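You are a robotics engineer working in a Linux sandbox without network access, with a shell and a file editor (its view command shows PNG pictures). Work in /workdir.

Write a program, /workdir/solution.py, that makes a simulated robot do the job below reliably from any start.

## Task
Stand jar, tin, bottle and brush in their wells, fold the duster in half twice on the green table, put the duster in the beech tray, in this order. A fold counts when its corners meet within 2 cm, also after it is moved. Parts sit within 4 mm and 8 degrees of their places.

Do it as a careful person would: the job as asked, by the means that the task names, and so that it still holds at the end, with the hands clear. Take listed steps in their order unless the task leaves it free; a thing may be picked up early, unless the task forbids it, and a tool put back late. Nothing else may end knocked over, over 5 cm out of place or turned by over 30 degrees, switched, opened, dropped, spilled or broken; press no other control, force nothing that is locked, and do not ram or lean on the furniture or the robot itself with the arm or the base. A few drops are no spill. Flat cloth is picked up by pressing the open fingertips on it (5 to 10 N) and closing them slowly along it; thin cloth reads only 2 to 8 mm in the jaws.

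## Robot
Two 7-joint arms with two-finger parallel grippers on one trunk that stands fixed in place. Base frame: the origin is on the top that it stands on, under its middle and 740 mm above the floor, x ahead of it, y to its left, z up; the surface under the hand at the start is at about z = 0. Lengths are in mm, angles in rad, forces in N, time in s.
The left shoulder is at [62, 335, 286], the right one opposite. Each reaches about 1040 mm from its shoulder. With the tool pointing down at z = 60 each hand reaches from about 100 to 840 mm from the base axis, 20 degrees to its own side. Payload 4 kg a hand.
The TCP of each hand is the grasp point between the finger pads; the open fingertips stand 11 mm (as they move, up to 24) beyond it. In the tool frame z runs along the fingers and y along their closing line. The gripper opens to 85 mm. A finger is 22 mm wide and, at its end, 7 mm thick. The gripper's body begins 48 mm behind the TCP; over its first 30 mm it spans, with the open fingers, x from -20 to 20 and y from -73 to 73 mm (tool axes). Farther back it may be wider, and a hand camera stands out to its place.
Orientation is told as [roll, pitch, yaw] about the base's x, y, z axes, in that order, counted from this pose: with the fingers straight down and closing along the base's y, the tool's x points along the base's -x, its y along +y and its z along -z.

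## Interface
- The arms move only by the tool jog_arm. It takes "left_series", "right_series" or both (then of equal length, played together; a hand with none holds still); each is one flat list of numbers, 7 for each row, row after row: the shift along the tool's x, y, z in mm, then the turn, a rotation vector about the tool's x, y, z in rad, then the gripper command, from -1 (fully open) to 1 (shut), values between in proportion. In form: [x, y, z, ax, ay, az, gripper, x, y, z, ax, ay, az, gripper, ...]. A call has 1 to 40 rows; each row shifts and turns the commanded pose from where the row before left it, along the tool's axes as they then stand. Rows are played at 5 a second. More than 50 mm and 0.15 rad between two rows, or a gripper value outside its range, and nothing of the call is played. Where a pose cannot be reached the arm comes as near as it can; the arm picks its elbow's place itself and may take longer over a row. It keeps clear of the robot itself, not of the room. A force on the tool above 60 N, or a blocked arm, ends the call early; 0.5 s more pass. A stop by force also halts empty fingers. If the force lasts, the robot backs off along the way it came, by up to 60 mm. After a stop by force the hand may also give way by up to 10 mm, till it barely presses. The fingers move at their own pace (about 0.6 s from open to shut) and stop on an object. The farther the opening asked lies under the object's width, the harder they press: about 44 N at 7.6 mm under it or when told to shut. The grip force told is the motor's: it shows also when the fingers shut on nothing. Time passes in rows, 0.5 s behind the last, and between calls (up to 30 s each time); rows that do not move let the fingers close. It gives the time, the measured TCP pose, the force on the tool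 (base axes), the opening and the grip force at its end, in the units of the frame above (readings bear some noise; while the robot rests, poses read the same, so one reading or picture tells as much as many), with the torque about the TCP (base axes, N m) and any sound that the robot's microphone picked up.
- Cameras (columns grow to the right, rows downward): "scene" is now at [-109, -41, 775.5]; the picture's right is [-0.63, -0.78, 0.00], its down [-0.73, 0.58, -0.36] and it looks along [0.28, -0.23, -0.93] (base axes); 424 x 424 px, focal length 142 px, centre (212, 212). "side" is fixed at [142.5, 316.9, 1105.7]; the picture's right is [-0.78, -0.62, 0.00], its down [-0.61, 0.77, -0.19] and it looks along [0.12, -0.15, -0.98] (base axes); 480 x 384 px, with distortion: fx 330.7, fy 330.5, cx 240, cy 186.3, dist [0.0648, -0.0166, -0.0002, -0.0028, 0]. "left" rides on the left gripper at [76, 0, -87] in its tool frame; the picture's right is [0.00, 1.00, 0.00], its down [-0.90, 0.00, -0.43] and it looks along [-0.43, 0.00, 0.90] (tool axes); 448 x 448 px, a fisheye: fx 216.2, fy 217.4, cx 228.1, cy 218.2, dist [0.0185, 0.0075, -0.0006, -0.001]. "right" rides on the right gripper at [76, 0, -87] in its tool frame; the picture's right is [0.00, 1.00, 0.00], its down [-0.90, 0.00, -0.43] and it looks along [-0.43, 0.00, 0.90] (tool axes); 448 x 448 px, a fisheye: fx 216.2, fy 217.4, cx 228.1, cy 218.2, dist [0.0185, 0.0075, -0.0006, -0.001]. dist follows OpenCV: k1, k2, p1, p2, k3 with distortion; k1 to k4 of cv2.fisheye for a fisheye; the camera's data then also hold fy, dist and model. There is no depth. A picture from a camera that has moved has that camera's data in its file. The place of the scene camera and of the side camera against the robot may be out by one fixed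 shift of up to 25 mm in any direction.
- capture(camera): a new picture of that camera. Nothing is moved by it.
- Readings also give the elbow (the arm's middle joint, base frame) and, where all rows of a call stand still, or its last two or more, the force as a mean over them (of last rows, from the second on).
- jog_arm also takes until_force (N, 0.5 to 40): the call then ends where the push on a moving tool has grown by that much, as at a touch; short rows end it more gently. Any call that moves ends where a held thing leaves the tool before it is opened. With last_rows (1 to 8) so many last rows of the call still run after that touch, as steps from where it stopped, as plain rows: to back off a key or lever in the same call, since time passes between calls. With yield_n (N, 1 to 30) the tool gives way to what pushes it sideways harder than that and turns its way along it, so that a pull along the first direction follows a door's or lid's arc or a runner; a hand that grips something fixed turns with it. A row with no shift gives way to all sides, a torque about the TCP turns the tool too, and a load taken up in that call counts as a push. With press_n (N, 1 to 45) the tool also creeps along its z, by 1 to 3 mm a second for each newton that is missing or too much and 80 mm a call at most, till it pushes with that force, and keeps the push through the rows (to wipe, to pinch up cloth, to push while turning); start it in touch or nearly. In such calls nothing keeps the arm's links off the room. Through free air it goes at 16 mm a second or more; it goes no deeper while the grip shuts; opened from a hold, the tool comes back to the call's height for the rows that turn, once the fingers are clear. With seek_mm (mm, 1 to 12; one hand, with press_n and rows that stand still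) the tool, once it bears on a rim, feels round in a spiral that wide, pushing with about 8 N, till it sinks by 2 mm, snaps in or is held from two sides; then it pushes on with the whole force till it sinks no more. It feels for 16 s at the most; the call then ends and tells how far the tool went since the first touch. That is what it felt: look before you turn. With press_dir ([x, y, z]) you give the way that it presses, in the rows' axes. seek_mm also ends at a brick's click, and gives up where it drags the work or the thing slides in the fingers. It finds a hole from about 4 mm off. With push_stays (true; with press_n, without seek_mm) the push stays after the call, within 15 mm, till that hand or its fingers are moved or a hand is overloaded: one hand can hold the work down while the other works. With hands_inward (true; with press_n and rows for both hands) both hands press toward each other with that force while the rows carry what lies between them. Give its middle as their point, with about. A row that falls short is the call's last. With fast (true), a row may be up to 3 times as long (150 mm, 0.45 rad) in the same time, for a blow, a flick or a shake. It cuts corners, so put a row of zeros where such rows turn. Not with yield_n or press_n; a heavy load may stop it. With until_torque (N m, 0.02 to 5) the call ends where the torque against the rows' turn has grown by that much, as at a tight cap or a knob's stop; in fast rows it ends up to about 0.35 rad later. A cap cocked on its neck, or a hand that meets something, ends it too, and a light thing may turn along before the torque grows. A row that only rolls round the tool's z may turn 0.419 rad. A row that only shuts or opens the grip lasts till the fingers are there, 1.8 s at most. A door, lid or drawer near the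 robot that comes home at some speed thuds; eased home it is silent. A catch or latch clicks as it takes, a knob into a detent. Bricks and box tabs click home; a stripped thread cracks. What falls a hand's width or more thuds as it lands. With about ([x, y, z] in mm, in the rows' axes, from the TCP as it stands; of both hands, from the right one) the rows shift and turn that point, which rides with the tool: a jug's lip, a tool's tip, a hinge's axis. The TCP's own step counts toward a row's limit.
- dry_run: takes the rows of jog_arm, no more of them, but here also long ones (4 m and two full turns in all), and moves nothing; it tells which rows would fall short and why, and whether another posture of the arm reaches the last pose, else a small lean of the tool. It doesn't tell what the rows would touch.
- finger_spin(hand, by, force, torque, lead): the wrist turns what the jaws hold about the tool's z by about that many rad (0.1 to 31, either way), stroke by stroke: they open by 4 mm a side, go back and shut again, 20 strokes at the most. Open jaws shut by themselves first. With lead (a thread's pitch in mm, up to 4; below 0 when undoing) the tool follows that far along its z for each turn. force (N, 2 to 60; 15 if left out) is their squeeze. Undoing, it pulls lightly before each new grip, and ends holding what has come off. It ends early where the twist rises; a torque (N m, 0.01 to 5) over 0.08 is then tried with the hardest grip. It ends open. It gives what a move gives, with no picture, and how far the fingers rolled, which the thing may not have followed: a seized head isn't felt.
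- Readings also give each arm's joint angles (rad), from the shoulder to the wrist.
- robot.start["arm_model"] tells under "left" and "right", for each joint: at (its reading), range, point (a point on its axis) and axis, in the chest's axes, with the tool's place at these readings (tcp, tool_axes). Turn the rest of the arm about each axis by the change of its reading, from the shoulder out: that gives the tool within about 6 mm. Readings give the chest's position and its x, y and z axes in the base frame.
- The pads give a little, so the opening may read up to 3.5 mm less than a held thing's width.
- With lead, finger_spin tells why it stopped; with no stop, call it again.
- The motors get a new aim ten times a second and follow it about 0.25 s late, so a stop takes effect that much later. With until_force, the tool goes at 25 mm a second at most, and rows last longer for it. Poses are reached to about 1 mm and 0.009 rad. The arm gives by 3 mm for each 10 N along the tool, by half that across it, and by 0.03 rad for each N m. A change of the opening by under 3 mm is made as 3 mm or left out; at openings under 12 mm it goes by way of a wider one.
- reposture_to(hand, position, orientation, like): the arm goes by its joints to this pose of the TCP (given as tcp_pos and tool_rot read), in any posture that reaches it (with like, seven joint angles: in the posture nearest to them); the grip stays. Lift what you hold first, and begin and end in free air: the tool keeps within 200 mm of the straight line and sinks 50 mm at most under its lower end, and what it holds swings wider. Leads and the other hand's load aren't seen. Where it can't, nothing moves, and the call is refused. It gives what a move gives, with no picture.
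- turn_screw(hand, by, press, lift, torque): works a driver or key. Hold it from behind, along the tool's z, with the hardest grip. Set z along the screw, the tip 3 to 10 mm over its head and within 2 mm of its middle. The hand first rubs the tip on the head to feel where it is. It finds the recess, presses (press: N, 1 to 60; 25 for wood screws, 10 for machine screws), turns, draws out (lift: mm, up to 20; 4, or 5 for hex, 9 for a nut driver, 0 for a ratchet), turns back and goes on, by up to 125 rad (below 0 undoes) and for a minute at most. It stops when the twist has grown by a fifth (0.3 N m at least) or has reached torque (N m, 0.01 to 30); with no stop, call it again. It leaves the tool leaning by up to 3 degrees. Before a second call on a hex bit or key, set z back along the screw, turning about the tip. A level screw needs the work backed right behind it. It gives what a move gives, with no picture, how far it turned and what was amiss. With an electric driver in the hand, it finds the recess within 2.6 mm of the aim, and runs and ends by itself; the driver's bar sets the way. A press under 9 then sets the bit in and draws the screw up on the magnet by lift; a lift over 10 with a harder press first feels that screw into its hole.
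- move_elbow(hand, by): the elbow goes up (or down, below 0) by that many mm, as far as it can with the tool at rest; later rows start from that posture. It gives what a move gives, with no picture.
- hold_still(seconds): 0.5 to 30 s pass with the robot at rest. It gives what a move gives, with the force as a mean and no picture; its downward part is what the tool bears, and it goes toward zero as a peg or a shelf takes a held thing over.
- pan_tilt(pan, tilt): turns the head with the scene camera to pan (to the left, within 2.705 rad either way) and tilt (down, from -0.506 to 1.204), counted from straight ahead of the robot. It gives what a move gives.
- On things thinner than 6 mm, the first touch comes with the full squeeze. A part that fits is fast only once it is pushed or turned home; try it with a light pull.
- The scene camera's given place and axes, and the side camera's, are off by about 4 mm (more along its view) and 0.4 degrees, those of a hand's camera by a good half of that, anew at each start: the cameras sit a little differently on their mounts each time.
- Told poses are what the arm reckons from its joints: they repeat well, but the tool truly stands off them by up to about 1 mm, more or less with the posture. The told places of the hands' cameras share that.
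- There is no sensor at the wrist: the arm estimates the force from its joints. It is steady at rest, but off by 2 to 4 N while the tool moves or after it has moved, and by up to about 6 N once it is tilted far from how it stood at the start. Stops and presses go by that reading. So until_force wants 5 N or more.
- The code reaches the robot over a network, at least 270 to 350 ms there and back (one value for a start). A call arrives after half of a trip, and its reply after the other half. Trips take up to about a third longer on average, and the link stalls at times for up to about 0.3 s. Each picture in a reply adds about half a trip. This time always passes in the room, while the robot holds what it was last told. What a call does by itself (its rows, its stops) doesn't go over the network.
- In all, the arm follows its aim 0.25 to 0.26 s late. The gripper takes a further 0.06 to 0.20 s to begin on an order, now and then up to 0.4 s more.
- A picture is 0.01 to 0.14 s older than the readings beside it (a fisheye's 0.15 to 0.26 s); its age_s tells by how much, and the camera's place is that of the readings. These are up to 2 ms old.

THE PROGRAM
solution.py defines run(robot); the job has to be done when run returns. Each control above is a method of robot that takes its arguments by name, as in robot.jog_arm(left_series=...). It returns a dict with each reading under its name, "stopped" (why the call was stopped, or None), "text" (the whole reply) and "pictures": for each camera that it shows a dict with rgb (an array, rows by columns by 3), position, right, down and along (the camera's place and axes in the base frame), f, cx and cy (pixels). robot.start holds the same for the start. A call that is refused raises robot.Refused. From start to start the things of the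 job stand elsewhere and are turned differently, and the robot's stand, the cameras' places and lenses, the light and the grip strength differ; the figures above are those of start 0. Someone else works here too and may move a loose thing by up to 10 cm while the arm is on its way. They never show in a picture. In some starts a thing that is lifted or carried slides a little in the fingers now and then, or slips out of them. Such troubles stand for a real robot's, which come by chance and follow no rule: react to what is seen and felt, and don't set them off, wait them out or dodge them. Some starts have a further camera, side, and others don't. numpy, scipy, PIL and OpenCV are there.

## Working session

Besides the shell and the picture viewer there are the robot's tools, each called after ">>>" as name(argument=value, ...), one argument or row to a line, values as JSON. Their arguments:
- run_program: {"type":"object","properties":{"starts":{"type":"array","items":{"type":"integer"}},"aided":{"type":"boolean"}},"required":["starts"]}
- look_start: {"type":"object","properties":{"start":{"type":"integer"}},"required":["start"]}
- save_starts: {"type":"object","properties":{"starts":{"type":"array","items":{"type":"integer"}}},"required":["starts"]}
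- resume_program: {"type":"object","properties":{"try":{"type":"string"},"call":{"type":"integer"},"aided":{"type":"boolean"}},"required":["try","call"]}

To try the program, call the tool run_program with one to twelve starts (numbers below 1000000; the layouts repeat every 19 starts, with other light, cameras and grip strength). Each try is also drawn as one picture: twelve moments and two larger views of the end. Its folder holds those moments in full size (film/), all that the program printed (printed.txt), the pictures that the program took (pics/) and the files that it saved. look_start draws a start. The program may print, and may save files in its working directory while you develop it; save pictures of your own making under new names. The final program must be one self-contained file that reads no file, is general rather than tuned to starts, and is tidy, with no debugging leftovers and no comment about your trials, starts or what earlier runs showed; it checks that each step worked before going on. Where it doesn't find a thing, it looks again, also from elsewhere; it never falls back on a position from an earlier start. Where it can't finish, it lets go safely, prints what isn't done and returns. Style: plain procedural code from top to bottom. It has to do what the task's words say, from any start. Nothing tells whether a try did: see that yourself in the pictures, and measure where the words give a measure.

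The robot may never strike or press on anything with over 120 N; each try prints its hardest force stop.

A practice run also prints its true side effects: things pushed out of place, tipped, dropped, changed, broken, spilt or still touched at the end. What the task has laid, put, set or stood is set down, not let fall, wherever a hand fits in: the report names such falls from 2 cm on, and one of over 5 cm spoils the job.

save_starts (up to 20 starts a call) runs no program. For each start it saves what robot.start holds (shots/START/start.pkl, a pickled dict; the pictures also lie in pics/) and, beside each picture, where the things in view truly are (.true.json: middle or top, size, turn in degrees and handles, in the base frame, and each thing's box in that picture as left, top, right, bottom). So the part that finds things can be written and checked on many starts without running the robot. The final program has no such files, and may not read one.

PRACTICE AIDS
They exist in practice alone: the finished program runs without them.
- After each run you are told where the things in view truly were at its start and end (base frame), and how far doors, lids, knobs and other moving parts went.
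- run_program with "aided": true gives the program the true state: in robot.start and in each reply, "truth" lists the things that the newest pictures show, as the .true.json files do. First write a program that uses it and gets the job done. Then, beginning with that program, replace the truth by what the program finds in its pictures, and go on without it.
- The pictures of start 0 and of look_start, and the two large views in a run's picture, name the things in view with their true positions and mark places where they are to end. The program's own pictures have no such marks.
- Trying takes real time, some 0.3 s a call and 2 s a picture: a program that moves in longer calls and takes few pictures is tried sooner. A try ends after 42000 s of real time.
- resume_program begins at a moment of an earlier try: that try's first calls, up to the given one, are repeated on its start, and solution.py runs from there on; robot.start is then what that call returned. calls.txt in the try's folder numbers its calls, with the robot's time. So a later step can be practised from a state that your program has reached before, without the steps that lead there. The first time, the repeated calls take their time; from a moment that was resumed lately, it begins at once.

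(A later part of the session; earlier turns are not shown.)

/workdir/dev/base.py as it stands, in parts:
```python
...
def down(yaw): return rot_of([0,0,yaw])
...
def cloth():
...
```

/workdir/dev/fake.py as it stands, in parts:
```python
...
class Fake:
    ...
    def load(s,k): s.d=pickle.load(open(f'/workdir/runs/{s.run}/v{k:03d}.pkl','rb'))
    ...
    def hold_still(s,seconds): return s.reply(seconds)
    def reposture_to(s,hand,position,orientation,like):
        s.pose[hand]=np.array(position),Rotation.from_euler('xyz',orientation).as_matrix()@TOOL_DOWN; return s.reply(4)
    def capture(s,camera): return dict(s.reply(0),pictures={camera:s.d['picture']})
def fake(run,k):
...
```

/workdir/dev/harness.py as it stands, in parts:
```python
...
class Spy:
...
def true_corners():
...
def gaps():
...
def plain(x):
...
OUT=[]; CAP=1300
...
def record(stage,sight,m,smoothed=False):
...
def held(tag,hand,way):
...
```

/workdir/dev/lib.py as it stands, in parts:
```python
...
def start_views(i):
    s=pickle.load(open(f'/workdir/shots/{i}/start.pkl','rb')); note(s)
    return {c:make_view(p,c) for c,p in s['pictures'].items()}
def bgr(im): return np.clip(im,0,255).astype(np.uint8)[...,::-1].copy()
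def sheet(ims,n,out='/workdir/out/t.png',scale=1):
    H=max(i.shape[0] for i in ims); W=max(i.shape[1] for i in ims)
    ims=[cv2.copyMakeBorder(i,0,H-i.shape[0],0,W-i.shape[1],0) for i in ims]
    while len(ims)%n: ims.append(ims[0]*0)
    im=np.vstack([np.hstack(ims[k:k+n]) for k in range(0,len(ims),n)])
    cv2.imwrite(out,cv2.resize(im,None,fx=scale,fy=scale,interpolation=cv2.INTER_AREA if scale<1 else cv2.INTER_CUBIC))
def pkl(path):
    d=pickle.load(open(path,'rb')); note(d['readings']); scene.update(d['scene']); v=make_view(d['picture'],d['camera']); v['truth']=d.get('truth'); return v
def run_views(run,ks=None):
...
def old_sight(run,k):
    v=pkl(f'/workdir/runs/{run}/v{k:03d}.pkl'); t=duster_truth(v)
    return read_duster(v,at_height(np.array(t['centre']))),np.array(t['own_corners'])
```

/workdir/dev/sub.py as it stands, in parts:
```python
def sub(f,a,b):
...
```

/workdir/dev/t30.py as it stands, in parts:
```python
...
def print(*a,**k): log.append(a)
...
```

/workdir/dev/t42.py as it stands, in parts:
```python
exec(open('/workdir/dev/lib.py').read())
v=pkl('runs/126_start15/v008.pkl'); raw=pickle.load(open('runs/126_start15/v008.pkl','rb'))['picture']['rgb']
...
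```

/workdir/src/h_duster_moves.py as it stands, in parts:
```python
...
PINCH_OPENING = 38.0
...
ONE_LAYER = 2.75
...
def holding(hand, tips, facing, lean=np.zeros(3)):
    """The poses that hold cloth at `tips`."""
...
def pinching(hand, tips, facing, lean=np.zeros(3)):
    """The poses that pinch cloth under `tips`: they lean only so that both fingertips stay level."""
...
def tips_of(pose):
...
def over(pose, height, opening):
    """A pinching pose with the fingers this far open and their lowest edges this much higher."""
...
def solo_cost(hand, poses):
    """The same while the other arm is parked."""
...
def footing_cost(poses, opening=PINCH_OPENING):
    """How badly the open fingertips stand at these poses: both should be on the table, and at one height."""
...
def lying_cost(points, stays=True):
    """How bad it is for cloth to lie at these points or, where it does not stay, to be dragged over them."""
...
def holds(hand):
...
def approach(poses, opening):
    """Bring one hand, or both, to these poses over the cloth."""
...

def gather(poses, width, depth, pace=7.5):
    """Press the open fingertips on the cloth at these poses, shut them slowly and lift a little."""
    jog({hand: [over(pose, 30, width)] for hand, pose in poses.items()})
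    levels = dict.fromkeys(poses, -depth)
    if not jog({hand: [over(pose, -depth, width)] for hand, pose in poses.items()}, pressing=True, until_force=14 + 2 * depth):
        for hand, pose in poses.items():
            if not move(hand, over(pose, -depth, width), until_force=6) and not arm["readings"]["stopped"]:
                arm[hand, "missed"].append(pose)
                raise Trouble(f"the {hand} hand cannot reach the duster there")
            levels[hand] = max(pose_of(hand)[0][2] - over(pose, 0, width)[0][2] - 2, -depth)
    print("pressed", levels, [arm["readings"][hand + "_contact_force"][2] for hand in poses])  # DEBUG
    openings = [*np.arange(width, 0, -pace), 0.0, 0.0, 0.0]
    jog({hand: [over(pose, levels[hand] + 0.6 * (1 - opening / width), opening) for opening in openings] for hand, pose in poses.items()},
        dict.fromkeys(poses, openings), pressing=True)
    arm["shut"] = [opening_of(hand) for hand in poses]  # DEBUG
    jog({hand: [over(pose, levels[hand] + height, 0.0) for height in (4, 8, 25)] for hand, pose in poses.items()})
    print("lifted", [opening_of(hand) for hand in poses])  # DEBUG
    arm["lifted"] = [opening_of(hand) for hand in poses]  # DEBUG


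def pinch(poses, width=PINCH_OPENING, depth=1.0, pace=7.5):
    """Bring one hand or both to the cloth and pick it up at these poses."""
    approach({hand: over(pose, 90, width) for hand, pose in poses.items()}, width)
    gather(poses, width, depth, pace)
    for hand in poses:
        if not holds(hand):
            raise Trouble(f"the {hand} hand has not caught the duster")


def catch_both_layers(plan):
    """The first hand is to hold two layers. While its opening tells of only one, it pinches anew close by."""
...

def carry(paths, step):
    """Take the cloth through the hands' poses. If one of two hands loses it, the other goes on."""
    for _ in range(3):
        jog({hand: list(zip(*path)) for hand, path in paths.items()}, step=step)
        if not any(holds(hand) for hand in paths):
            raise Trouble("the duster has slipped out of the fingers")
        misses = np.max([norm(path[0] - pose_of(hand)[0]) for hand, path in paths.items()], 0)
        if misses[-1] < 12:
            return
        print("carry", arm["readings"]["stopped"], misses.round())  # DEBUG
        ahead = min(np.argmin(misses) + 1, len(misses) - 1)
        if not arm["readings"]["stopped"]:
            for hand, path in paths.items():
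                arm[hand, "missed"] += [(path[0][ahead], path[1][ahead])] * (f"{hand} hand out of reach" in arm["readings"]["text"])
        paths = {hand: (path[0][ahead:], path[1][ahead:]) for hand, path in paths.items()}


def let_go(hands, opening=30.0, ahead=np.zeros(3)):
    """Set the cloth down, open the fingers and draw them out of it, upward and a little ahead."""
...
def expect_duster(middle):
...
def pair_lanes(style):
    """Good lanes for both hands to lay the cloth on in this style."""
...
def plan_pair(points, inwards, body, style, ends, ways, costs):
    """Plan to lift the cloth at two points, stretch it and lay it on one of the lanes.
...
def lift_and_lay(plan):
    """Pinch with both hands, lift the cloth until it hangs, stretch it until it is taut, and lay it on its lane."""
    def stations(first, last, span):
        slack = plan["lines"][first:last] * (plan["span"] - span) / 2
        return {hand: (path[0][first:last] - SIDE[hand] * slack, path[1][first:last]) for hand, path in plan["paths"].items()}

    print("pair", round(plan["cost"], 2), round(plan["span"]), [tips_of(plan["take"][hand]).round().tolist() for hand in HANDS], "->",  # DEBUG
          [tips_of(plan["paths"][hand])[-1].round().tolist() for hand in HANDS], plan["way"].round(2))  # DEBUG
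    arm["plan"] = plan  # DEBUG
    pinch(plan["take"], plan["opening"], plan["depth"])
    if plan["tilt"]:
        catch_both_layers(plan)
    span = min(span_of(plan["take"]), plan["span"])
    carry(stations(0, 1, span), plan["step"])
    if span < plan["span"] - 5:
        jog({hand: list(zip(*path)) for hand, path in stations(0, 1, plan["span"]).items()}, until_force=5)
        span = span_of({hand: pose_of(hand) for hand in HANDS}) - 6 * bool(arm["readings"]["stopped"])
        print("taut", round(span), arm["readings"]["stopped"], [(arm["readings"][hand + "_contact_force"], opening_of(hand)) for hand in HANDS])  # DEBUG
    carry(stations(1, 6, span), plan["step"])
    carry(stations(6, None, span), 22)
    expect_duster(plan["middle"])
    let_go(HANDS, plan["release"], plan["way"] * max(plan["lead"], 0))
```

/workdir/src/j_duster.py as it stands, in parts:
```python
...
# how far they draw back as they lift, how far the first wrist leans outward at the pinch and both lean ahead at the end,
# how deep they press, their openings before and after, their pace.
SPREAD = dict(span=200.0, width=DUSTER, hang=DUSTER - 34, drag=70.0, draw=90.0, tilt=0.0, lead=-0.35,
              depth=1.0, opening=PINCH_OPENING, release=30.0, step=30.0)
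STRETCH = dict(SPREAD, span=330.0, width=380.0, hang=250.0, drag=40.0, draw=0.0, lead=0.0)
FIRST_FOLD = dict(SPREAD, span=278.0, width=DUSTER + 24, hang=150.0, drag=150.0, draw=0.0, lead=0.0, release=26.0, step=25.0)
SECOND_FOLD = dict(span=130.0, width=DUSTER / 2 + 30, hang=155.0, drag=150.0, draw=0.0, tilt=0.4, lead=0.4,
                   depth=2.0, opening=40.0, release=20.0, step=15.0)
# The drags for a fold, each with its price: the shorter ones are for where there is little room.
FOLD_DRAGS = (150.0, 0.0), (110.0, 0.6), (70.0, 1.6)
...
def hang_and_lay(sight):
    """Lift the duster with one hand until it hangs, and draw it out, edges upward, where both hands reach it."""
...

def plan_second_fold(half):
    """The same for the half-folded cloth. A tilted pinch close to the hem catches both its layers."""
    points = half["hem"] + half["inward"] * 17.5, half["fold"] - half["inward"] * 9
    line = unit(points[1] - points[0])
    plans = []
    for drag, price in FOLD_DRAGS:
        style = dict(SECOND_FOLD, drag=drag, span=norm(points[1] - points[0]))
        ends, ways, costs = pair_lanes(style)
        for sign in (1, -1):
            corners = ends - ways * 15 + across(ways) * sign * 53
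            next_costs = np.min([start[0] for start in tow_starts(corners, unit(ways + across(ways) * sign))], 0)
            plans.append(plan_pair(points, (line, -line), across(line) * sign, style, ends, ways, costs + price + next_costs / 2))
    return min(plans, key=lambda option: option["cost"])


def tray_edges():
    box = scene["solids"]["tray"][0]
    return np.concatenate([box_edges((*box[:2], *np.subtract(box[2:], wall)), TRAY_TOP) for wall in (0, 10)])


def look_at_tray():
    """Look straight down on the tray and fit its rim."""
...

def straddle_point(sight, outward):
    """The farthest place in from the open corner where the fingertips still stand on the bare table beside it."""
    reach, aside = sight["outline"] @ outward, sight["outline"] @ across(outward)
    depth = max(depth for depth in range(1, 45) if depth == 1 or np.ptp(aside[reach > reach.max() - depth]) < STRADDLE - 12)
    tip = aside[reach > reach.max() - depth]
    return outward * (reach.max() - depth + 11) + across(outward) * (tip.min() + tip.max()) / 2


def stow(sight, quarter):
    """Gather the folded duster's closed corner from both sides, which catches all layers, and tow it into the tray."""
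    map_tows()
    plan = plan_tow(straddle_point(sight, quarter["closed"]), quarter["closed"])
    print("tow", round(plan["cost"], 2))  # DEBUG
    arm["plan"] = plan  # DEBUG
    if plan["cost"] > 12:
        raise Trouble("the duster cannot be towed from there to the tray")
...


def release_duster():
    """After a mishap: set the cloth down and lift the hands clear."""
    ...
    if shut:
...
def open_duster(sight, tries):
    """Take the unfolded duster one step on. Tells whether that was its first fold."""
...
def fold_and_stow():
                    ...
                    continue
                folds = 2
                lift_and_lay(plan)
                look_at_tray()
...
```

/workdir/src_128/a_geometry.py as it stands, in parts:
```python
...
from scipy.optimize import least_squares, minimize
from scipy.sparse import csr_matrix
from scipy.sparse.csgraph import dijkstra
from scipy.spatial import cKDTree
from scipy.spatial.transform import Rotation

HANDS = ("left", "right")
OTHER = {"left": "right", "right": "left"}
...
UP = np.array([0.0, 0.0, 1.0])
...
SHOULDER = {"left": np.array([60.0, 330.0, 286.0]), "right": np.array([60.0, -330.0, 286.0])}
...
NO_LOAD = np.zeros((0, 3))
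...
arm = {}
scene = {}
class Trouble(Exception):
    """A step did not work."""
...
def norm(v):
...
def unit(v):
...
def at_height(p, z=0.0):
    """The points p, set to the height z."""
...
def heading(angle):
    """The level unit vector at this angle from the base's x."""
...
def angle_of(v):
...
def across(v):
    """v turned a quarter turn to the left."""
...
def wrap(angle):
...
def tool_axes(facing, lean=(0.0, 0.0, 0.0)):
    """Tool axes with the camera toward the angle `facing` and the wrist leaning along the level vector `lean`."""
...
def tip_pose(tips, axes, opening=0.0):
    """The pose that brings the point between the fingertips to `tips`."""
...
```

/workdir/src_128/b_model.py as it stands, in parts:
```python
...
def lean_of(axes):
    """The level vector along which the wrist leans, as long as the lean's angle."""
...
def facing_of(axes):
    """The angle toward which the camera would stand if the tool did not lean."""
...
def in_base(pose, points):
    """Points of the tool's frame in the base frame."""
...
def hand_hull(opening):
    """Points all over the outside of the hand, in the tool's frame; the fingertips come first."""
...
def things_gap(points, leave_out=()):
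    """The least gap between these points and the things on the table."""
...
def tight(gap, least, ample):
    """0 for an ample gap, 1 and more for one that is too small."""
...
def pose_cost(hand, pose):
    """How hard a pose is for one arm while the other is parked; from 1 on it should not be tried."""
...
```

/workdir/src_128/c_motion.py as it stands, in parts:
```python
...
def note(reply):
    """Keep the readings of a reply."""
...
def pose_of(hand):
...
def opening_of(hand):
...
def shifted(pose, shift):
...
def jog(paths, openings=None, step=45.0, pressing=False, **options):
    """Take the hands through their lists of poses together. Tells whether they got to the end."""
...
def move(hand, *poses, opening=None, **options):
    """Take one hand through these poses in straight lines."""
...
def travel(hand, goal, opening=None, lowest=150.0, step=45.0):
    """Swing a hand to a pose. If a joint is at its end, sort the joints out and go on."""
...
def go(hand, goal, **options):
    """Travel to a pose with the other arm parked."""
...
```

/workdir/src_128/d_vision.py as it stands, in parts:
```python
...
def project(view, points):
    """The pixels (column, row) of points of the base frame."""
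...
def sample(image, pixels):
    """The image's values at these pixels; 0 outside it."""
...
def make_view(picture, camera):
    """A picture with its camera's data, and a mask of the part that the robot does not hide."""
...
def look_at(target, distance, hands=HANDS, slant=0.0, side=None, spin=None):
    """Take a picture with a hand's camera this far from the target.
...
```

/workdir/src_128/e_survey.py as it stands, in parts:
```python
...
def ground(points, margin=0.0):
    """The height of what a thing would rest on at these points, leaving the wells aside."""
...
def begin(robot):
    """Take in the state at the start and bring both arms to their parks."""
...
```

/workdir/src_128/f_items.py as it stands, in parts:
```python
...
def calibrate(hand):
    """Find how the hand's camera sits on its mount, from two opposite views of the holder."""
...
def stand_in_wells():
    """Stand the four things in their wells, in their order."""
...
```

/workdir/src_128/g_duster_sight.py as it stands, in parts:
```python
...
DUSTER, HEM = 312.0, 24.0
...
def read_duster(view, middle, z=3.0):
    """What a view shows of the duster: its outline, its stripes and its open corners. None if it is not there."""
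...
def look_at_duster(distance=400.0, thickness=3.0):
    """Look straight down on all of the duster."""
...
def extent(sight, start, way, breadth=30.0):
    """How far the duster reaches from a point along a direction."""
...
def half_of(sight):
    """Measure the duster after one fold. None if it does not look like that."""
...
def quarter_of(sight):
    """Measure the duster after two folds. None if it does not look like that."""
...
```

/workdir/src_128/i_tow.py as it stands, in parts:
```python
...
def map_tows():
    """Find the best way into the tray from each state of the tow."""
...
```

```bash
cd /workdir; cat dev/lib.py | head -40; grep -n "^HEIGHT\|^RADIUS\|^TRAY\|^HOLDER\|^BOARD\|^WELL" src/*.py; cat > dev/cl.py <<'E'
import sys,glob,json,pickle
exec(open('/workdir/dev/lib.py').read())
rows=[]
for f in sorted(glob.glob('/workdir/runs/12[89]_*/stow.jsonl')):
    d=f[:-11]
    for l in open(f):
        D=json.loads(l)
        for E in D['states']:
            C=np.array(E['C']); g=max(np.linalg.norm(a-b) for a in C for b in C)
            if 'front' in E and E['tag']=='q': rows.append((g,d,E))
rows.sort(key=lambda r:r[0]); print(len(rows),[round(r[0]) for r in rows])
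ims=[]
for g,d,E in rows[:12]:
    for key in ('close','front'):
        P=pickle.load(open(f'{d}/v{E[key]:03d}.pkl','rb')); scene.update(P['scene']); note(P['readings']|{'pictures':{}})
        for h in HANDS: arm[h,'opening'],arm[h,'load']=85.,NO_LOAD
        v=make_view(P['picture'],P['camera']); T=P['truth']; T=T['things'] if isinstance(T,dict) else T
        C=np.array([t for t in T if 'duster' in t['name'] and 'centre' in t][0]['own_corners']); m=C.mean(0)-np.array(E['out'])*12
        c=project(v,m); r=50*v['f']/norm(m-v['position'])
        G=np.stack(np.meshgrid(np.linspace(-r,r,250),np.linspace(-r,r,250)),-1)+c
        im=np.clip(sample(v['rgb'],G)*1.4,0,255).astype(np.uint8)[...,::-1].copy()
        for q in C: cv2.circle(im,tuple(int(x) for x in (project(v,q)-c+r)/r*125),1,(255,0,255),-1)
        cv2.putText(im,f'{d[-11:]} {g:.0f}',(2,12),0,.4,(0,255,255)); ims.append(im)
while len(ims)%6: ims.append(ims[0]*0)
cv2.imwrite('/workdir/out/t.png',np.vstack([np.hstack(ims[k:k+6]) for k in range(0,len(ims),6)]))
E
python3 dev/cl.py
```

```text
import glob,pickle,sys,json,os,time
sys.path.insert(0,'/workdir/dev')
for _f in sorted(glob.glob('/workdir/src/[a-y]_*.py')): exec(compile(open(_f).read(),_f,'exec'))
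from layouts import load
def start_views(i):
    s=pickle.load(open(f'/workdir/shots/{i}/start.pkl','rb')); note(s)
    return {c:make_view(p,c) for c,p in s['pictures'].items()}
def bgr(im): return np.clip(im,0,255).astype(np.uint8)[...,::-1].copy()
def sheet(ims,n,out='/workdir/out/t.png',scale=1):
    H=max(i.shape[0] for i in ims); W=max(i.shape[1] for i in ims)
    ims=[cv2.copyMakeBorder(i,0,H-i.shape[0],0,W-i.shape[1],0) for i in ims]
    while len(ims)%n: ims.append(ims[0]*0)
    im=np.vstack([np.hstack(ims[k:k+n]) for k in range(0,len(ims),n)])
    cv2.imwrite(out,cv2.resize(im,None,fx=scale,fy=scale,interpolation=cv2.INTER_AREA if scale<1 else cv2.INTER_CUBIC))
def pkl(path):
    d=pickle.load(open(path,'rb')); note(d['readings']); scene.update(d['scene']); v=make_view(d['picture'],d['camera']); v['truth']=d.get('truth'); return v
def run_views(run,ks=None):
    fs=sorted(glob.glob(f'/workdir/runs/{run}/v*.pkl'))
    return [pkl(f) for k,f in enumerate(fs,1) if ks is None or k in ks]
_h=open('/workdir/dev/harness.py').read(); exec(_h[_h.index('def draw_sight'):_h.index('# end of shared') if '# end of shared' in _h else None])
def duster_truth(v):
    T=v['truth']; T=T['things'] if isinstance(T,dict) else T
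    return [t for t in T if t['name']=='duster'][0]
def old_sight(run,k):
    v=pkl(f'/workdir/runs/{run}/v{k:03d}.pkl'); t=duster_truth(v)
    return read_duster(v,at_height(np.array(t['centre']))),np.array(t['own_corners'])
src/e_survey.py:6:HOLDER_SIZE, HOLDER_TOP, WELL_FLOOR = (205.0, 68.0), 28.0, 8.0
src/e_survey.py:7:BOARD_SIZE, BOARD_TOP = (210.0, 100.0), 8.0
src/e_survey.py:8:TRAY_SIZE, TRAY_TOP, TRAY_FLOOR = (205.0, 205.0), 26.0, 4.0
src/e_survey.py:16:RADIUS = {name: bands[0][2] for name, bands in BANDS.items()}
src/e_survey.py:17:HEIGHT = {name: bands[-1][1] for name, bands in BANDS.items()}
src/e_survey.py:18:WELL_AT = {"jar": -69.9, "tin": -14.7, "bottle": 33.8, "brush": 77.2}
3 [13, 15, 30]
```

View /workdir/out/t.png

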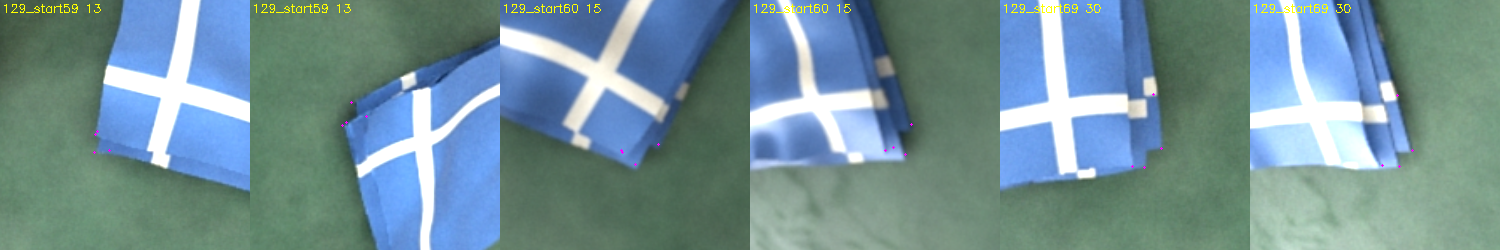

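```bash
cd /workdir; ls runs | tail -60 | tr '\n' ' '; echo; for d in runs/12[4-9]_*; do [ -f $d/log.txt ] && echo "$d $(grep -E '^(sight|pair|hang|Looking|tow )' $d/log.txt | awk '/^sight/{printf "%s ",substr($5,2)} /^pair/{printf "P%s ",$3} /^hang/{printf "H "} /^tow/{printf "T "} /^Looking/{printf "! "}') $(tail -1 $d/log.txt | cut -c1-80)"; done | grep -E "12[4689]_" | cut -c6-260
```

```text
096_start4 096_start6 096_start7 096_start9 097_start6 098_start15 099_start15 100_start3 101_start15 102_start15 103_start15 104_start15 105_start3 106_start3 107_start15 108_start6 109_start11 110_start11 111_start11 112_start11 113_start11 114_start11 115_start11 116_start11 117_start11 118_start11 119_start11 120_start11 121_start11 122_start11 123_start11 124_start11 125_start11 126_start15 127_start11 128_start39 128_start40 128_start41 128_start42 128_start43 128_start45 128_start46 128_start48 128_start51 128_start52 128_start54 128_start55 129_start57 129_start58 129_start59 129_start60 129_start62 129_start63 129_start65 129_start66 129_start67 129_start68 129_start69 129_start72 130_start59 
124_start11 .27 .23  ! end A0.23 (-11,-1,z1) (8,-1,z2) (3,-3,z6) (-1,5,z14) 19
126_start15 .51 P132 .28 T .11  ! end A0.11 (-5,20,z10) (9,11,z34) (4,-26,z43) (-8,-4,z26) 57
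128_start39 ! .20 H .44 P330 ! .44 P330 .50 P156 .80 P164 .89 P196 .99 P276 .52 P130 .27 .27 .27 T .24 .24 P330 ! .24 P330 ! .24 P330 ! .24 P330 ! .24 H .53 P128 .71 P188 .94  ! I336 F713 h13 q24 s17 s18 t25 cap
128_start40 .16 H .54 P192 .94 P176 .91 P276 .51 P133 .28 .27 .27 T .29 .29 P330 ! .28 H .45 P330 .49 P188 .76 P196 .95 P272 .52 P135 .27 .27 T .27 .27  ! I234 F458 h8 q34 s23 s19 t83 F1108 h9 q21 s14 t58 cap
128_start41 ! .19 H .38 P136 .76 P184 .91 P200 .84 P192 .83 P192 .85 P192 .87 P192 .98 P273 .51 P134 .26 .26 .25 T .20 .20 H .37 P330 .78 P196 .96 P265 .50 P127 ! .50 P133 .36 .37  ! I362 F887 h7 q24 s22 s18 t30 F1300 h18 x312 x257 cap
128_start42 ! .20 H .47 P330 .54 P164 .89 P192 .97 P271 .51 P131 .31 .31 P330 .90 P192 .94 P272 .50 P130 .28 .28 .27 T .27 .27 H .45 P330 .52  ! I286 F596 h18 x117 F893 h8 q33 s27 s19 t36 cap
128_start43 ! .24 H .32 P330 .60 P188 .91 P196 .98 P272 .51 P130 .29 .29 .28 .29 P330 ! .27 H .23 P330 ! .23 P330 .27 P330 .35 P116 .54 P176 .86 P192 .83  ! I348 F619 h6 q39 s38 s36 cap
128_start45 ! ! ! ! .19 H .32 P330 .61 P148 .25 P330 ! .26 P330 .37 P330 .32 H .36 P192 .80  ! I702 cap
128_start46 .16 H .48 P160 ! .46 P330 .53 P136 ! .52 P330 .59 P192 .00 P272 .52 P134 .27 .28 .27 T .25 .25 H .44 P330 .42 P160 .67 P140 .88 P184 .96 P272 .51 P133 .36 .36  ! I210 F648 h14 q26 s26 s22 t19 F1199 h31 x245 cap
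128_start48 .16 H .38 P330 .76 P271 .51 P134 ! .45 .46 P164 .90 P192 .98 P272 .52 P134 ! .43 .44 P330 .70 P188 .97 P274 .52 P131 .28 .27 .27 T .27 .27 H .44 P164 .55 P180 .92  ! I203 F356 h34 x297 F600 h33 x246 F857 h31 q58 s41 s35 t55 cap
128_start51 ! .15 H .41 P160 .80 P192 .98 P274 .51 P132 .28 .28 .27 .27 P330 .32 H .54 P140 .73 P172 .97 P268 .51 P132 .32 .32 P330 .41 H .40  ! I328 F550 h13 q49 s41 s39 F1035 h11 x152 cap
128_start52 ! .19 H .34 P330 .73 P196 .20 H .25 H .49 P330 .69 P188 .93 P196 .96 P200 .95 P276 .51 P131 .32 .31 P330 .30 H .36 P330 .26 H .41  ! I333 F929 h60 q114 cap
128_start54 .19 H .34 P330 ! .36 P330 .44 P148 .89 P172 .90 P192 .95 P275 .52 P132 .30 .29 P330 .63 P188 .95 P184 .96 P271 .51 P135 .35 .37 P140 .77 P176 .91  ! I271 F670 h8 x97 F1057 h25 x253 cap
128_start55 .22 H ! .16 H .40 P152 .61 P192 .95 P272 .51 P134 .29 .29 .29 .29 P330 ! .28 P330 ! .27 H .37 P330 .61 P200 .38 P330 .81 P180 .89 P267 .51 P132 .27 .27 .27 T .27 .26  ! I223 F469 h11 q51 s51 s49 F1110 h30 q26 s20 s19 t26 cap
129_start57 .17 H .39 P330 .56 P192 .93 P272 ! .89 P276 .52 .53 P196 .93 P268 .51 .51 P196 .91 P188 .91 P258 .49 .49 P152 .48 P330 .54 P192 ! .54 H .40  ! F278 F349 h40 F477 h53 F653 h68 cap
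129_start58 .19 H .27 P330 .26 P152 ! .28 P330 ! .29 P330 .48 P164 .40 P164 .39 P164 .33 P164 .33 H .33 P330 .21 P330 .35 P116 .41  ! cap
129_start59 .16 H .25 H .42 P330 .65 P192 .97 P196 .99 P272 .52 P132 .27 T .24 .24 .23 H .54 P136 .38 P330 .77 P188 .92  ! F457 h7 q13 t45 u45 noroom cap
129_start60 .19 H .29 P330 .52 P136 .45 P188 .98 P276 .54 .54 P196 .44 P200 ! .45 H .37 P160 .97 P272 .51 .51 P192 .93 P269 .51 P135 .27 T .25 .25  ! F389 h27 F685 h25 F821 h24 q15 t31 noroom cap
129_start62 .24 H ! .25 H .43 P180 ! .43 H .44 H .43 P330 ! .43 P330 .50 P164 .94 P263 .49 .50 P168 .51 H .44 P152 .46 H .46 P330 ! .45 P330 .47  ! F557 h50 cap
129_start63 .26 P330 ! .28 P330 ! .27 P330 ! .27 P330 .42 P330 ! .42 P330 .63 P140 .36 P164 .39 H .35 P330 ! .35 P330 ! .35 P330 .27  ! cap
129_start65 .16 H .38 P330 .53 P168 .93 P263 .52 .52 P196 .95 P276 .50 .51 P196 .93 P275 .51 .51 P192 ! .48 P330 .78 P192 .42 P168 .38 P168 .38  ! F316 h34 F455 h43 F599 h31 cap
129_start66 .21 H .47 P164 .71 P164 .70 P330 .58 P192 .96 P269 .51 .51 P192 .88 P196 .98 P273 .52 P129 .30 .31 P330 .47 P120 .54 P128 .49  ! F459 h29 F649 h22 x89 cap
129_start67 .16 H .38 P330 .65 P192 .95 P184 .98 P272 .52 .52 P196 .94 P273 .49 .50 P196 .45 H .42 P132 ! .39 P330 .57 P180 .82 P188 .97 P271 .51 P134 .31 .31  ! F366 h26 F490 h42 F923 h17 x98 cap
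129_start68 .16 H .38 P330 .44 P164 .70 P148 .77 P160 .75 P196 .94 P274 .54 .54 P196 .45 P330 ! .45 P330 ! .45 P330 .72 P270 .53 .53 P330 .70 P192 .96  ! F527 h47 F825 x195 cap
129_start69 .21 H .33 P330 ! .32 P330 .48 P188 .85 P272 .54 .54 P200 .90 P273 .51 P132 .26 .26 .26 .27 H .43 P172 .40 P200 .86 P160 .90 P184 ! .94  ! F366 h36 F492 h13 q30 s28 s29 cap
129_start72 .18 P330 .37 P330 .84 P176 .94 P264 .51 .51 P192 .46 P330 .71 P164 .86 P156 .74 P124 .71 P168 .86 P140 ! .87 P270 .51 .51 P200 .55  ! F331 h25 F863 h33 cap
```

```bash
cd /workdir; sed -n 100,160p runs/129_start59/calls.txt | cut -c1-110; sed -n 1,20p src/e_survey.py; cat dev/fake.py
```

```text
100 405.4 s jog_arm
101 406.6 s jog_arm
102 408.0 s jog_arm
103 410.2 s jog_arm
104 423.7 s jog_arm
105 425.6 s jog_arm
106 428.8 s jog_arm
107 433.2 s jog_arm
108 439.1 s jog_arm
109 442.1 s jog_arm
110 443.4 s jog_arm
111 452.4 s jog_arm
112 454.8 s jog_arm
113 457.4 s jog_arm
114 457.8 s capture
115 475.2 s jog_arm
116 484.1 s jog_arm
117 485.5 s move_elbow
118 489.3 s jog_arm
119 491.0 s move_elbow
120 492.3 s jog_arm
121 494.3 s jog_arm
122 496.4 s jog_arm
123 500.2 s jog_arm
124 501.7 s jog_arm
125 503.8 s jog_arm
126 509.2 s jog_arm
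127 515.1 s jog_arm
128 518.7 s jog_arm
129 519.8 s jog_arm
130 523.5 s jog_arm
131 525.5 s jog_arm
132 525.9 s capture
133 532.1 s jog_arm
134 532.4 s capture
135 549.1 s jog_arm
136 552.3 s jog_arm
137 561.2 s jog_arm
138 563.1 s jog_arm
139 564.7 s move_elbow
140 566.3 s jog_arm
141 567.6 s jog_arm
142 570.5 s jog_arm
143 579.0 s jog_arm
144 581.0 s jog_arm
145 581.3 s capture
146 581.9 s capture
147 585.3 s jog_arm
148 591.3 s jog_arm
149 596.4 s jog_arm
150 599.9 s jog_arm
151 601.1 s jog_arm
152 609.8 s jog_arm
153 614.0 s jog_arm
154 614.3 s capture
155 617.2 s jog_arm
156 617.6 s capture
157 621.8 s jog_arm
158 622.1 s capture
159 628.0 s jog_arm
160 631.4 s jog_arm


# ---------------------------------------------------------------- the table and what stands on it

TABLE_SIZE, TABLE_BORDER = (1400.0, 800.0), 25.0
HOLDER_SIZE, HOLDER_TOP, WELL_FLOOR = (205.0, 68.0), 28.0, 8.0
BOARD_SIZE, BOARD_TOP = (210.0, 100.0), 8.0
TRAY_SIZE, TRAY_TOP, TRAY_FLOOR = (205.0, 205.0), 26.0, 4.0

# The four things from foot to top, as bands: (height at its start, at its end, radius at its start, at its end, colour).
BANDS = {"jar": [(0, 41, 23, 23, "pale"), (41, 54, 22, 22, "black")],
         "tin": [(0, 19, 19, 19, "yellow"), (19, 43, 19, 19, "pale"), (43, 60, 19, 19, "yellow"), (60, 69, 18, 18, "pale")],
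         "bottle": [(0, 18, 15, 15, "amber"), (18, 46, 15, 15, "pale"), (46, 56, 15, 15, "amber"),
                    (56, 68, 15, 8, "amber"), (68, 84, 9, 9, "black")],
         "brush": [(0, 52, 11, 11, "red"), (52, 63, 9, 9, None), (63, 84, 9, 12, "pale"), (84, 90, 12, 10, "pale")]}
RADIUS = {name: bands[0][2] for name, bands in BANDS.items()}
HEIGHT = {name: bands[-1][1] for name, bands in BANDS.items()}
WELL_AT = {"jar": -69.9, "tin": -14.7, "bottle": 33.8, "brush": 77.2}


# a kinematic stand-in for the robot, to catch slips in the code before a long run
import pickle,sys,os,glob
os.makedirs('/tmp/fake',exist_ok=True); os.chdir('/tmp/fake')
exec(compile(open('/workdir/solution.py').read(),'solution','exec'))
class Fake:
    class Refused(Exception): pass
    def __init__(s,run,k):
        s.run=run; s.load(k); s.start=dict(s.d['readings'],truth=s.d['truth'],pictures={}); s.r=dict(s.start); s.cloth=4.
        s.pose={h:(np.array(s.r[h+'_tcp_pos'],float),Rotation.from_euler('xyz',s.r[h+'_tool_rot']).as_matrix()@TOOL_DOWN) for h in HANDS}
    def load(s,k): s.d=pickle.load(open(f'/workdir/runs/{s.run}/v{k:03d}.pkl','rb'))
    def reply(s,dt):
        s.r=dict(s.r,time_s=s.r['time_s']+dt+.9,stopped=None,text='',truth=s.d['truth'])
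        for h in HANDS:
            p,a=s.pose[h]; s.r[h+'_tcp_pos']=p.tolist(); s.r[h+'_tool_rot']=Rotation.from_matrix(a@TOOL_DOWN).as_euler('xyz').tolist()
            s.r[h+'_joint angles']=joint_angles(h,(p,a)).tolist(); s.r[h+'_elbow']=elbow_and_wrist(h,(p,a))[0].tolist()
        return s.r
    def jog_arm(s,left_series=None,right_series=None,**k):
        n=0
        for h,rows in (('left',left_series),('right',right_series)):
            if rows:
                R=np.reshape(rows,(-1,7)); n=len(R); p,a=s.pose[h]; assert n<=40 and norm(R[:,:3]).max()<=50 and norm(R[:,3:6]).max()<=.15
                for r in R: p=p+a@r[:3]; a=a@turn(r[3:6])
                s.pose[h]=p,a; s.r[h+'_opening']=max(42.5*(1-R[-1,6]),s.cloth)
        return s.reply(n*.2)
    def move_elbow(s,**k): return s.reply(1)
    def hold_still(s,seconds): return s.reply(seconds)
    def reposture_to(s,hand,position,orientation,like):
        s.pose[hand]=np.array(position),Rotation.from_euler('xyz',orientation).as_matrix()@TOOL_DOWN; return s.reply(4)
    def capture(s,camera): return dict(s.reply(0),pictures={camera:s.d['picture']})
def fake(run,k):
    r=Fake(run,k); spy=resume(r,run,k); spy.quiet=True; return r
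```

```bash
cd /workdir; cp -r src src_130; git -C /workdir status >/dev/null 2>&1; sed -n '/^def things_gap/,$p' src/b_model.py; rm src/i_tow.py
cat > src/i_stow.py <<'E'


# ---------------------------------------------------------------- carrying the folded duster to the tray

# The folded duster is carried by the middle of its last fold, from which its layers hang as they did in the folding.
# One fingertip stands this far inside the fold. The other starts this far from it, on the table, and scoops the fold up.
SCOOP_INSET, SCOOP_OPENING = 30.0, 40.0
# The ways of the fingertips, as distances along the duster and heights: up from the scoop; into the tray, from its middle.
PEELING = np.array([(-8.0, 60), (-35, 105), (-80, 140), (-110, 165), (-110, 265)])
STOWING = np.array([(-190.0, 265), (-190, 152), (-100, 135), (-50, 110), (0, 75), (38, 45), (62, 14)])


def scoops(hand, folds, outwards):
    """The two ways for a hand to scoop up folds that face `outwards`: (costs, the hand's spin, its poses)."""
    options = []
    for spin in (-np.pi / 2, np.pi / 2):
        poses = pinching(hand, folds - outwards * (SCOOP_INSET - SCOOP_OPENING / 2), angle_of(outwards) + spin)
        options.append((solo_cost(hand, poses) + footing_cost(poses, SCOOP_OPENING) + 2 * norm(lean_of(poses[1])) ** 2, spin, poses))
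    return options


def plan_stowing(hand, spin, sway=0.0):
    """The best way to draw the duster over the tray's rim and lay it down. The wrist is to lean by `sway` along the fold."""
    tray, angle = scene["solids"]["tray"][0][:2]
    ways = heading(angle + np.arange(4) * np.pi / 2)[:, None]
    tips = at_height(tray + ways * STOWING[:, :1], STOWING[:, 1])
    leans = ways * np.linspace(0, 0.2, len(STOWING))[:, None] + across(ways) * sway
    paths = holding(hand, tips, angle_of(ways) + spin, leans)
    lane = tray - ways * np.repeat([145, 190, 235], 3)[:, None] + across(ways) * np.tile([-80, 0, 80], 3)[:, None]
    costs = (np.max(pose_cost(hand, paths) + 0.03 * wrap(facing_of(paths[1]) - angle_of(tips - SHOULDER[hand])) ** 2
                    + tight(things_gap(in_base(paths, hand_hull(30)), ("duster", "board", "tray")), 8, 30), -1)
             + 2 * norm(lean_of(paths[1][:, -1]) - leans[:, -1]) ** 2 + lying_cost(lane, False))
    best = np.argmin(costs)
    return dict(cost=costs[best], way=ways[best, 0], path=(paths[0][best], paths[1][best]))


def stowing_costs(folds, outwards):
    """How hard it is to take the folded duster to the tray, if its last fold lies like this."""
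    return np.min([costs + plan_stowing(hand, spin)["cost"] for hand in HANDS for costs, spin, _ in scoops(hand, folds, outwards)], 0)


def plan_stow(fold, outward):
    plans = []
    for hand in HANDS:
        for cost, spin, take in scoops(hand, fold, outward):
            plan = plan_stowing(hand, spin, lean_of(take[1]) @ across(outward))
            plans.append(dict(plan, cost=plan["cost"] + cost, hand=hand, take=take))
    return min(plans, key=lambda option: option["cost"])


def scoop(hand, take, outward):
    """Pick up a fold. The wrist leans outward, so that the inner fingertip stands on the layers and the outer one on the table."""
    def pose(opening, height):
        tilt = min(math.asin(6 / (opening + 7)), 0.2)
        axes = tool_axes(facing_of(take[1]), lean_of(take[1]) + outward * tilt)
        rise = height + (opening / 2 + 7) * math.sin(tilt) + 11 * abs(axes[2, 0])
        return tip_pose(tips_of(take) + outward * (opening - SCOOP_OPENING) / 2 + UP * rise, axes, opening)

    go(hand, pose(SCOOP_OPENING, 90), opening=SCOOP_OPENING)
    if not move(hand, pose(SCOOP_OPENING, 25)) or not jog({hand: [pose(SCOOP_OPENING, -3)] * 3}, pressing=True):
        arm[hand, "missed"].append(take)
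        raise Trouble(f"the {hand} hand cannot reach the duster there")
    openings = [*np.arange(SCOOP_OPENING, 0, -5), 0.0, 0.0, 0.0]
    jog({hand: [pose(opening, -3) for opening in openings]}, {hand: openings}, pressing=True)
    jog({hand: [pose(0.0, height) for height in (3, 8, 25)]})
    arm["lifted"] = [opening_of(hand)]  # DEBUG
    print("scooped", opening_of(hand))  # DEBUG
    if opening_of(hand) < ONE_LAYER:
        raise Trouble(f"the {hand} hand has not caught all layers of the duster")


def stow(sight, quarter):
    """Take the folded duster by its last fold and lay it in the tray."""
    outward = -min(quarter["ways"], key=lambda way: way @ scene["last fold"])
    plan = plan_stow(sight["box"][0] + outward * extent(sight, sight["box"][0], outward), outward)
    hand, take, path = plan["hand"], plan["take"], plan["path"]
    print("stow", round(plan["cost"], 2), hand, lean_of(take[1]).round(2), plan["way"].round(2))  # DEBUG
    arm["plan"] = plan  # DEBUG
    if plan["cost"] > 12:
        raise Trouble("the duster cannot be carried from there to the tray")
    scoop(hand, take, outward)
    held("scooped", hand, outward)  # DEBUG
    tips = at_height(tips_of(pose_of(hand)) + outward * PEELING[:, :1], PEELING[:, 1])
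    carry({hand: holding(hand, tips, facing_of(take[1]), lean_of(take[1]))}, 20.0)
    travel(hand, (path[0][0], path[1][0]), lowest=min(path[0][0, 2], pose_of(hand)[0][2]), step=30.0)
    carry({hand: path}, 20.0)
    held("laid", hand, plan["way"])  # DEBUG
    expect_duster(scene["solids"]["tray"][0][0])
    let_go([hand], 30.0, plan["way"] * 0.3)
E
cat > /tmp/e.py <<'E'
exec(open('/workdir/dev/sub.py').read())
sub('a_geometry.py','''from scipy.sparse import csr_matrix
from scipy.sparse.csgraph import dijkstra
from scipy.spatial import cKDTree
''','')
s=open('/workdir/src/j_duster.py').read()
a=s.index('def straddle_point'); b=s.index('def release_duster'); s=s[:a]+s[b:]
a=s.index('def plan_second_fold'); b=s.index('def tray_edges')
s=s[:a]+'''def look_at_hem(half):
    """Look closely at the middle of the half-folded duster's hem, and give the place where it ends."""
    hem, inward, steps = at_height(half["hem"], ground(half["hem"]) + 2), half["inward"], np.arange(-15, 14, 0.5)
    view = look_at(hem, 150)
    points = hem + inward * steps[:, None] + across(inward) * np.linspace(-22, 22, 23)[:, None, None]
    blue = sample(view["blue"], project(view, points)).mean(0)
    return half["hem"] + inward * np.clip(steps[0] + 0.5 * np.sum(1 - blue[steps < 8] / (np.median(blue[steps > 6]) + 0.01)), -5, 5)


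def plan_second_fold(half):
    """The same for the half-folded cloth. A tilted pinch right at the hem gathers both its layers alike."""
    points = look_at_hem(half) + half["inward"] * (HEM_BITE + 11 * math.cos(SECOND_FOLD["tilt"])), half["fold"] - half["inward"] * 12
    line = unit(points[1] - points[0])
    best = {"cost": np.inf}
    for drag, price in FOLD_DRAGS:
        if price + 0.3 > best["cost"]:
            break
        style = dict(SECOND_FOLD, drag=drag, span=norm(points[1] - points[0]))
        ends, ways, costs = pair_lanes(style)
        costs = costs + price + stowing_costs(ends, ways) / 2
        plans = [plan_pair(points, (line, -line), across(line) * sign, style, ends, ways, costs) for sign in (1, -1)]
        best = min(best, *plans, key=lambda option: option["cost"])
    return best


'''+s[b:]
open('/workdir/src/j_duster.py','w').write(s)
sub('j_duster.py','depth=2.0, opening=40.0, release=20.0, step=15.0)\n','depth=2.0, opening=48.0, release=20.0, step=15.0)\n# How far inside the hem the corners of the tilted fingertips stand.\nHEM_BITE = 4.5\n')
sub('j_duster.py','                map_tows()\n','')
sub('j_duster.py','                folds = 2\n                lift_and_lay(plan)','                folds, scene["last fold"] = 2, plan["way"]\n                lift_and_lay(plan)')
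s=open('/workdir/src/h_duster_moves.py').read()
a=s.index('def pinch(poses'); b=s.index('def carry(paths')
s=s[:a]+'''def pinch(poses, width=PINCH_OPENING, depth=1.0, tries=3):
    """Bring one hand or both to the cloth and pick it up at these poses. A hand that misses it tries again, farther in."""
    approach({hand: over(pose, 90, width) for hand, pose in poses.items()}, width)
    gather(poses, width, depth)
    for hand, pose in poses.items():
        inward = unit(at_height(scene["solids"]["duster"][0][0] - pose[0]))
        for more in range(1, tries):
            if not holds(hand):
                print("again", hand, more)  # DEBUG
                arm[hand, "opening"] = width + 12
                gather({hand: shifted(pose, inward * 7 * more)}, width + 12, depth + more)
        if not holds(hand):
            raise Trouble(f"the {hand} hand has not caught the duster")


'''+s[b:]
open('/workdir/src/h_duster_moves.py','w').write(s)
sub('h_duster_moves.py','def gather(poses, width, depth, pace=7.5):','def gather(poses, width, depth):')
sub('h_duster_moves.py','np.arange(width, 0, -pace)','np.arange(width, 0, -7.5)')
sub('h_duster_moves.py','''    pinch(plan["take"], plan["opening"], plan["depth"])
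    if plan["tilt"]:
        catch_both_layers(plan)
''','''    pinch(plan["take"], plan["opening"], plan["depth"], plan["tries"])
    check_layers(plan)
''')
sub('h_duster_moves.py','def carry(paths','''def check_layers(plan):
    """The first hand's opening tells whether it holds as many layers as it should."""
    if opening_of(plan["first"]) < plan["thickness"]:
        raise Trouble("only the upper layer of the duster comes up")


def carry(paths''')
sub('j_duster.py','''# how deep they press, their openings before and after, their pace.
SPREAD = dict(span=200.0, width=DUSTER, hang=DUSTER - 34, drag=70.0, draw=90.0, tilt=0.0, lead=-0.35,
              depth=1.0, opening=PINCH_OPENING, release=30.0, step=30.0)''','''# how deep they press, how often they may try, the least that the first should hold, their openings before and after, their pace.
SPREAD = dict(span=200.0, width=DUSTER, hang=DUSTER - 34, drag=70.0, draw=90.0, tilt=0.0, lead=-0.35,
              depth=1.0, tries=3, thickness=0.0, opening=PINCH_OPENING, release=30.0, step=30.0)''')
sub('j_duster.py','lead=0.0, release=26.0','lead=0.0, tries=1, release=26.0')
sub('j_duster.py','depth=2.0, opening=48.0','depth=2.0, tries=1, thickness=ONE_LAYER, opening=48.0')
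E
python3 /tmp/e.py
cat > dev/x53.py <<'E'
import random
RNG=random.Random()
def rel_c(way,origin):
    C=true_corners()
    return None if C is None else np.c_[(C-origin)@way,(C-origin)@across(way),C[:,2]].round().astype(int).tolist()
def g3(C): C=np.array(C); return round(max(norm(a-b) for a in C for b in C))
def state(tag,D,s,out):
    q=quarter_of(s); C=true_corners(); m=at_height(C.mean(0))
    E=dict(tag=tag,v=arm['robot'].k,area=round(s['area'],3),C=rel_c(out,m),out=out.tolist(),q=plain(q),t=arm['readings']['time_s'],call=arm['robot'].n); D['states'].append(E)
    reach=s['outline']@out; tip=s['outline'][reach>reach.max()-6].mean(0)
    try:
        look_at(tip-out*20+UP*(5+ground(tip)),135); E['close']=arm['robot'].k
        look_at(tip-out*10+UP*(5+ground(tip)),150,slant=.75,side=angle_of(out)); E['front']=arm['robot'].k
    except Trouble: pass
    OUT.append(f'{tag}{g3(E["C"])}'); return g3(E['C'])
def check_layers(plan):
    if not plan['tilt']: return
    hand=plan['first']; capture(hand); F=arm['fold2']; F['vg']=arm['robot'].k
    capture('scene'); half=arm['half']; C=rel_c(half['inward'],half['hem'])
    G=F['G']=dict(C=C,open=[opening_of(hand),opening_of(OTHER[hand])],shut=arm['shut'],hand=hand,tilt=float(-lean_of(pose_of(hand)[1])@half['inward']))
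    if C is None: return
    H=np.array(F['C']); d=np.abs(H[:,1])-np.abs(np.array(C)[:,1])
    lower=[min((i for i in range(4) if np.sign(H[i,1])==sg),key=lambda i:H[i,2]) for sg in (-1,1)]
    G.update(lower=int(d[lower].sum()),upper=int(d.sum()-d[lower].sum())); OUT.append(f'[c{HEM_BITE} o{G["open"][0]} {G["upper"]}/{G["lower"]}]')
    if G['lower']<10 and G['open'][0]<3.3: raise Trouble('upper only')
def second(half):
    global HEM_BITE
    HEM_BITE=RNG.choice((3.5,5.,6.5)); SECOND_FOLD['tilt']=RNG.choice((.4,.5))
    C=rel_c(half['inward'],half['hem']); v=arm['robot'].k; plan=plan_second_fold(half)
    if plan['cost']>12: OUT.append('noplan'); return
    arm['half']=half; arm['fold2']=dict(c=HEM_BITE,tilt=SECOND_FOLD['tilt'],v=v,C=C,half=plain(half),cost=float(plan['cost']),drag=plan['drag'],call=arm['robot'].n)
    D=dict(f=arm['fold2'],states=[],way=plan['way'].tolist()); scene['last fold']=plan['way']
    try:
        lift_and_lay(plan); look_at_tray(); sight=look_at_duster(240.,6.); m=quarter_of(sight)
        if m is None: OUT.append('x'+str(max(gaps()))); D['C']=true_corners().tolist(); D['v']=arm['robot'].k; return
        if state('q',D,sight,-m['closed'])>36: return
        stow(sight,m); p=arm['plan']; D['stow']=dict(cost=float(p['cost']),lifted=arm['lifted'],way=p['way'].tolist(),tray=scene['solids']['tray'][0][0].tolist(),lean=lean_of(p['take'][1]).tolist())
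        sight=look_at_duster(240.,6.); state('t',D,sight,unit(at_height(true_corners().mean(0)-sight['box'][0])))
    finally: open('stow.jsonl','a').write(json.dumps(D,default=float)+'\n')
def fold_and_stow():
    folds,tries=0,dict(flat=0,area=0.)
    while True:
        try:
            sight=look_at_duster(*[(400.,2.),(320.,4.)][folds]); half=half_of(sight) if folds else None
            record(folds,sight,half)
            if folds:
                folds,tries=0,dict(flat=0,area=0.)
                if half and sorted(gaps())[1]<22: second(half)
            elif open_duster(sight,tries): folds=1
        except Trouble as trouble:
            print(f'Looking again: {trouble}.'); OUT.append('!'); release_duster()
CAP=1350
def run(robot):
    spy=Spy(robot); spy.quiet=True
    try:
        begin(spy); stand_in_wells(); OUT.append(f'I{arm["readings"]["time_s"]:.0f}')
        for h in HANDS: calibrate(h)
        fold_and_stow()
    except Trouble as t: print('TROUBLE',t)
    except Enough: OUT.append('cap')
    except Exception: print('TROUBLE',traceback.format_exc()[-600:])
    print('!',' '.join(OUT))
E
sh dev/build.sh "dev/harness.py dev/x53.py"
cat > /tmp/t.py <<'E'
exec(open('/workdir/dev/fake.py').read())
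import time
D=json.loads(open('/workdir/runs/129_start59/stow.jsonl').readline()); print(D['f']['v'],D['states'][0]['v'])
r=fake('129_start59',D['f']['v']); s=read_duster(capture(r.d['camera']),scene['solids']['duster'][0][0],4.); half=half_of(s)
t=time.time(); p=plan_second_fold(half); builtins.print('second',p['cost'],time.time()-t); arm['half']=half; arm['fold2']=dict(C=rel_c(half['inward'],half['hem']))
try: lift_and_lay(p)
except Trouble as e: builtins.print(e)
r=fake('129_start59',D['states'][0]['v']); s=read_duster(capture(r.d['camera']),scene['solids']['duster'][0][0],6.); q=quarter_of(s); scene['last fold']=np.array(D['way'])
stow(s,q); builtins.print(arm['readings']['time_s']-r.start['time_s'])
r.cloth=0
try: hang_and_lay(s)
except Trouble as e: builtins.print(e)
builtins.print(open('log.txt').read())
E
python3 /tmp/t.py
```

```text
def things_gap(points, leave_out=()):
    """The least gap between these points and the things on the table."""
    gap = np.full(points.shape[:-1], 300.0)
    for name, (box, height) in scene["solids"].items():
        if name not in leave_out:
            level, above = box_distance(points, box), points[..., 2] - height
            if name == "tray":
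                level = np.maximum(level, -5 - level)
            outside = np.hypot(np.maximum(level, 0), np.maximum(above, 0))
            gap = np.minimum(gap, outside + np.minimum(np.maximum(level, above), 0))
    return gap.min(-1)


def tight(gap, least, ample):
    """0 for an ample gap, 1 and more for one that is too small."""
    return np.maximum((ample - gap) / (ample - least), 0) ** 2


def missed_cost(hand, pose):
    """A cost for poses like those that the arm has failed to reach."""
    return sum(3 * np.exp(-(norm(pose[0] - position) / 70) ** 2 - 2 * np.sum((pose[1] - axes) ** 2, (-1, -2)))
               for position, axes in arm.get((hand, "missed"), []))


def pose_cost(hand, pose):
    """How hard a pose is for one arm while the other is parked; from 1 on it should not be tried."""
    return (strain(hand, pose) + tight(room_gap(hand, pose), 15, 60) + missed_cost(hand, pose)
            + tight(arm_gap(hand, pose, scene["park"][OTHER[hand]]), 25, 80))
second 1.1474658880428878 3.917795419692993
43.599999999999795
the right hand has not caught the duster
20 24
half [133.9 133.5 135.6] [25.7 26.3 25.7] [[156.5, 156.8000030517578], [156.3000030517578, 158.1999969482422]] [[-1.5, 2.3], [-2.5, -0.4]]
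pair 1.15 127 [[433.0, -239.0, 0.0], [337.0, -322.0, 0.0]] -> [[520.0, -117.0, 11.0], [520.0, -243.0, 11.0]] [ 1. -0.  0.]
pressed {'left': -2.0, 'right': -2.0} [2.0, -0.6]
lifted [4.0, 4.0]
quarter [[134.0, 133.5, 132.10000610351562], [132.1999969482422, 133.3000030517578, 136.89999389648438]] [[26.5, 26.899999618530273, 26.799999237060547], [28.100000381469727, 28.799999237060547, 27.200000762939453]]
stow 0.24 left [0.01 0.3  0.  ] [0.17 0.98 0.  ]
scooped 4.0
scooped (-130,78,-21) (-129,73,-28) (-122,79,-29) (-123,78,-18) 4.0
laid (-728,-79,-5) (-733,-81,-12) (-726,-87,-13) (-727,-86,-2) 4.0
hang right -0.75 [ 403. -282.    0.] -> [[460.0, -434.0, 448.0], [180.0, -100.0, 11.0]]
pressed {'right': -1.0} [-0.2]
lifted [np.float64(0.0)]
again right 1
pressed {'right': -2.0} [-0.2]
lifted [np.float64(0.0)]
again right 2
pressed {'right': -3.0} [-0.2]
lifted [np.float64(0.0)]
```

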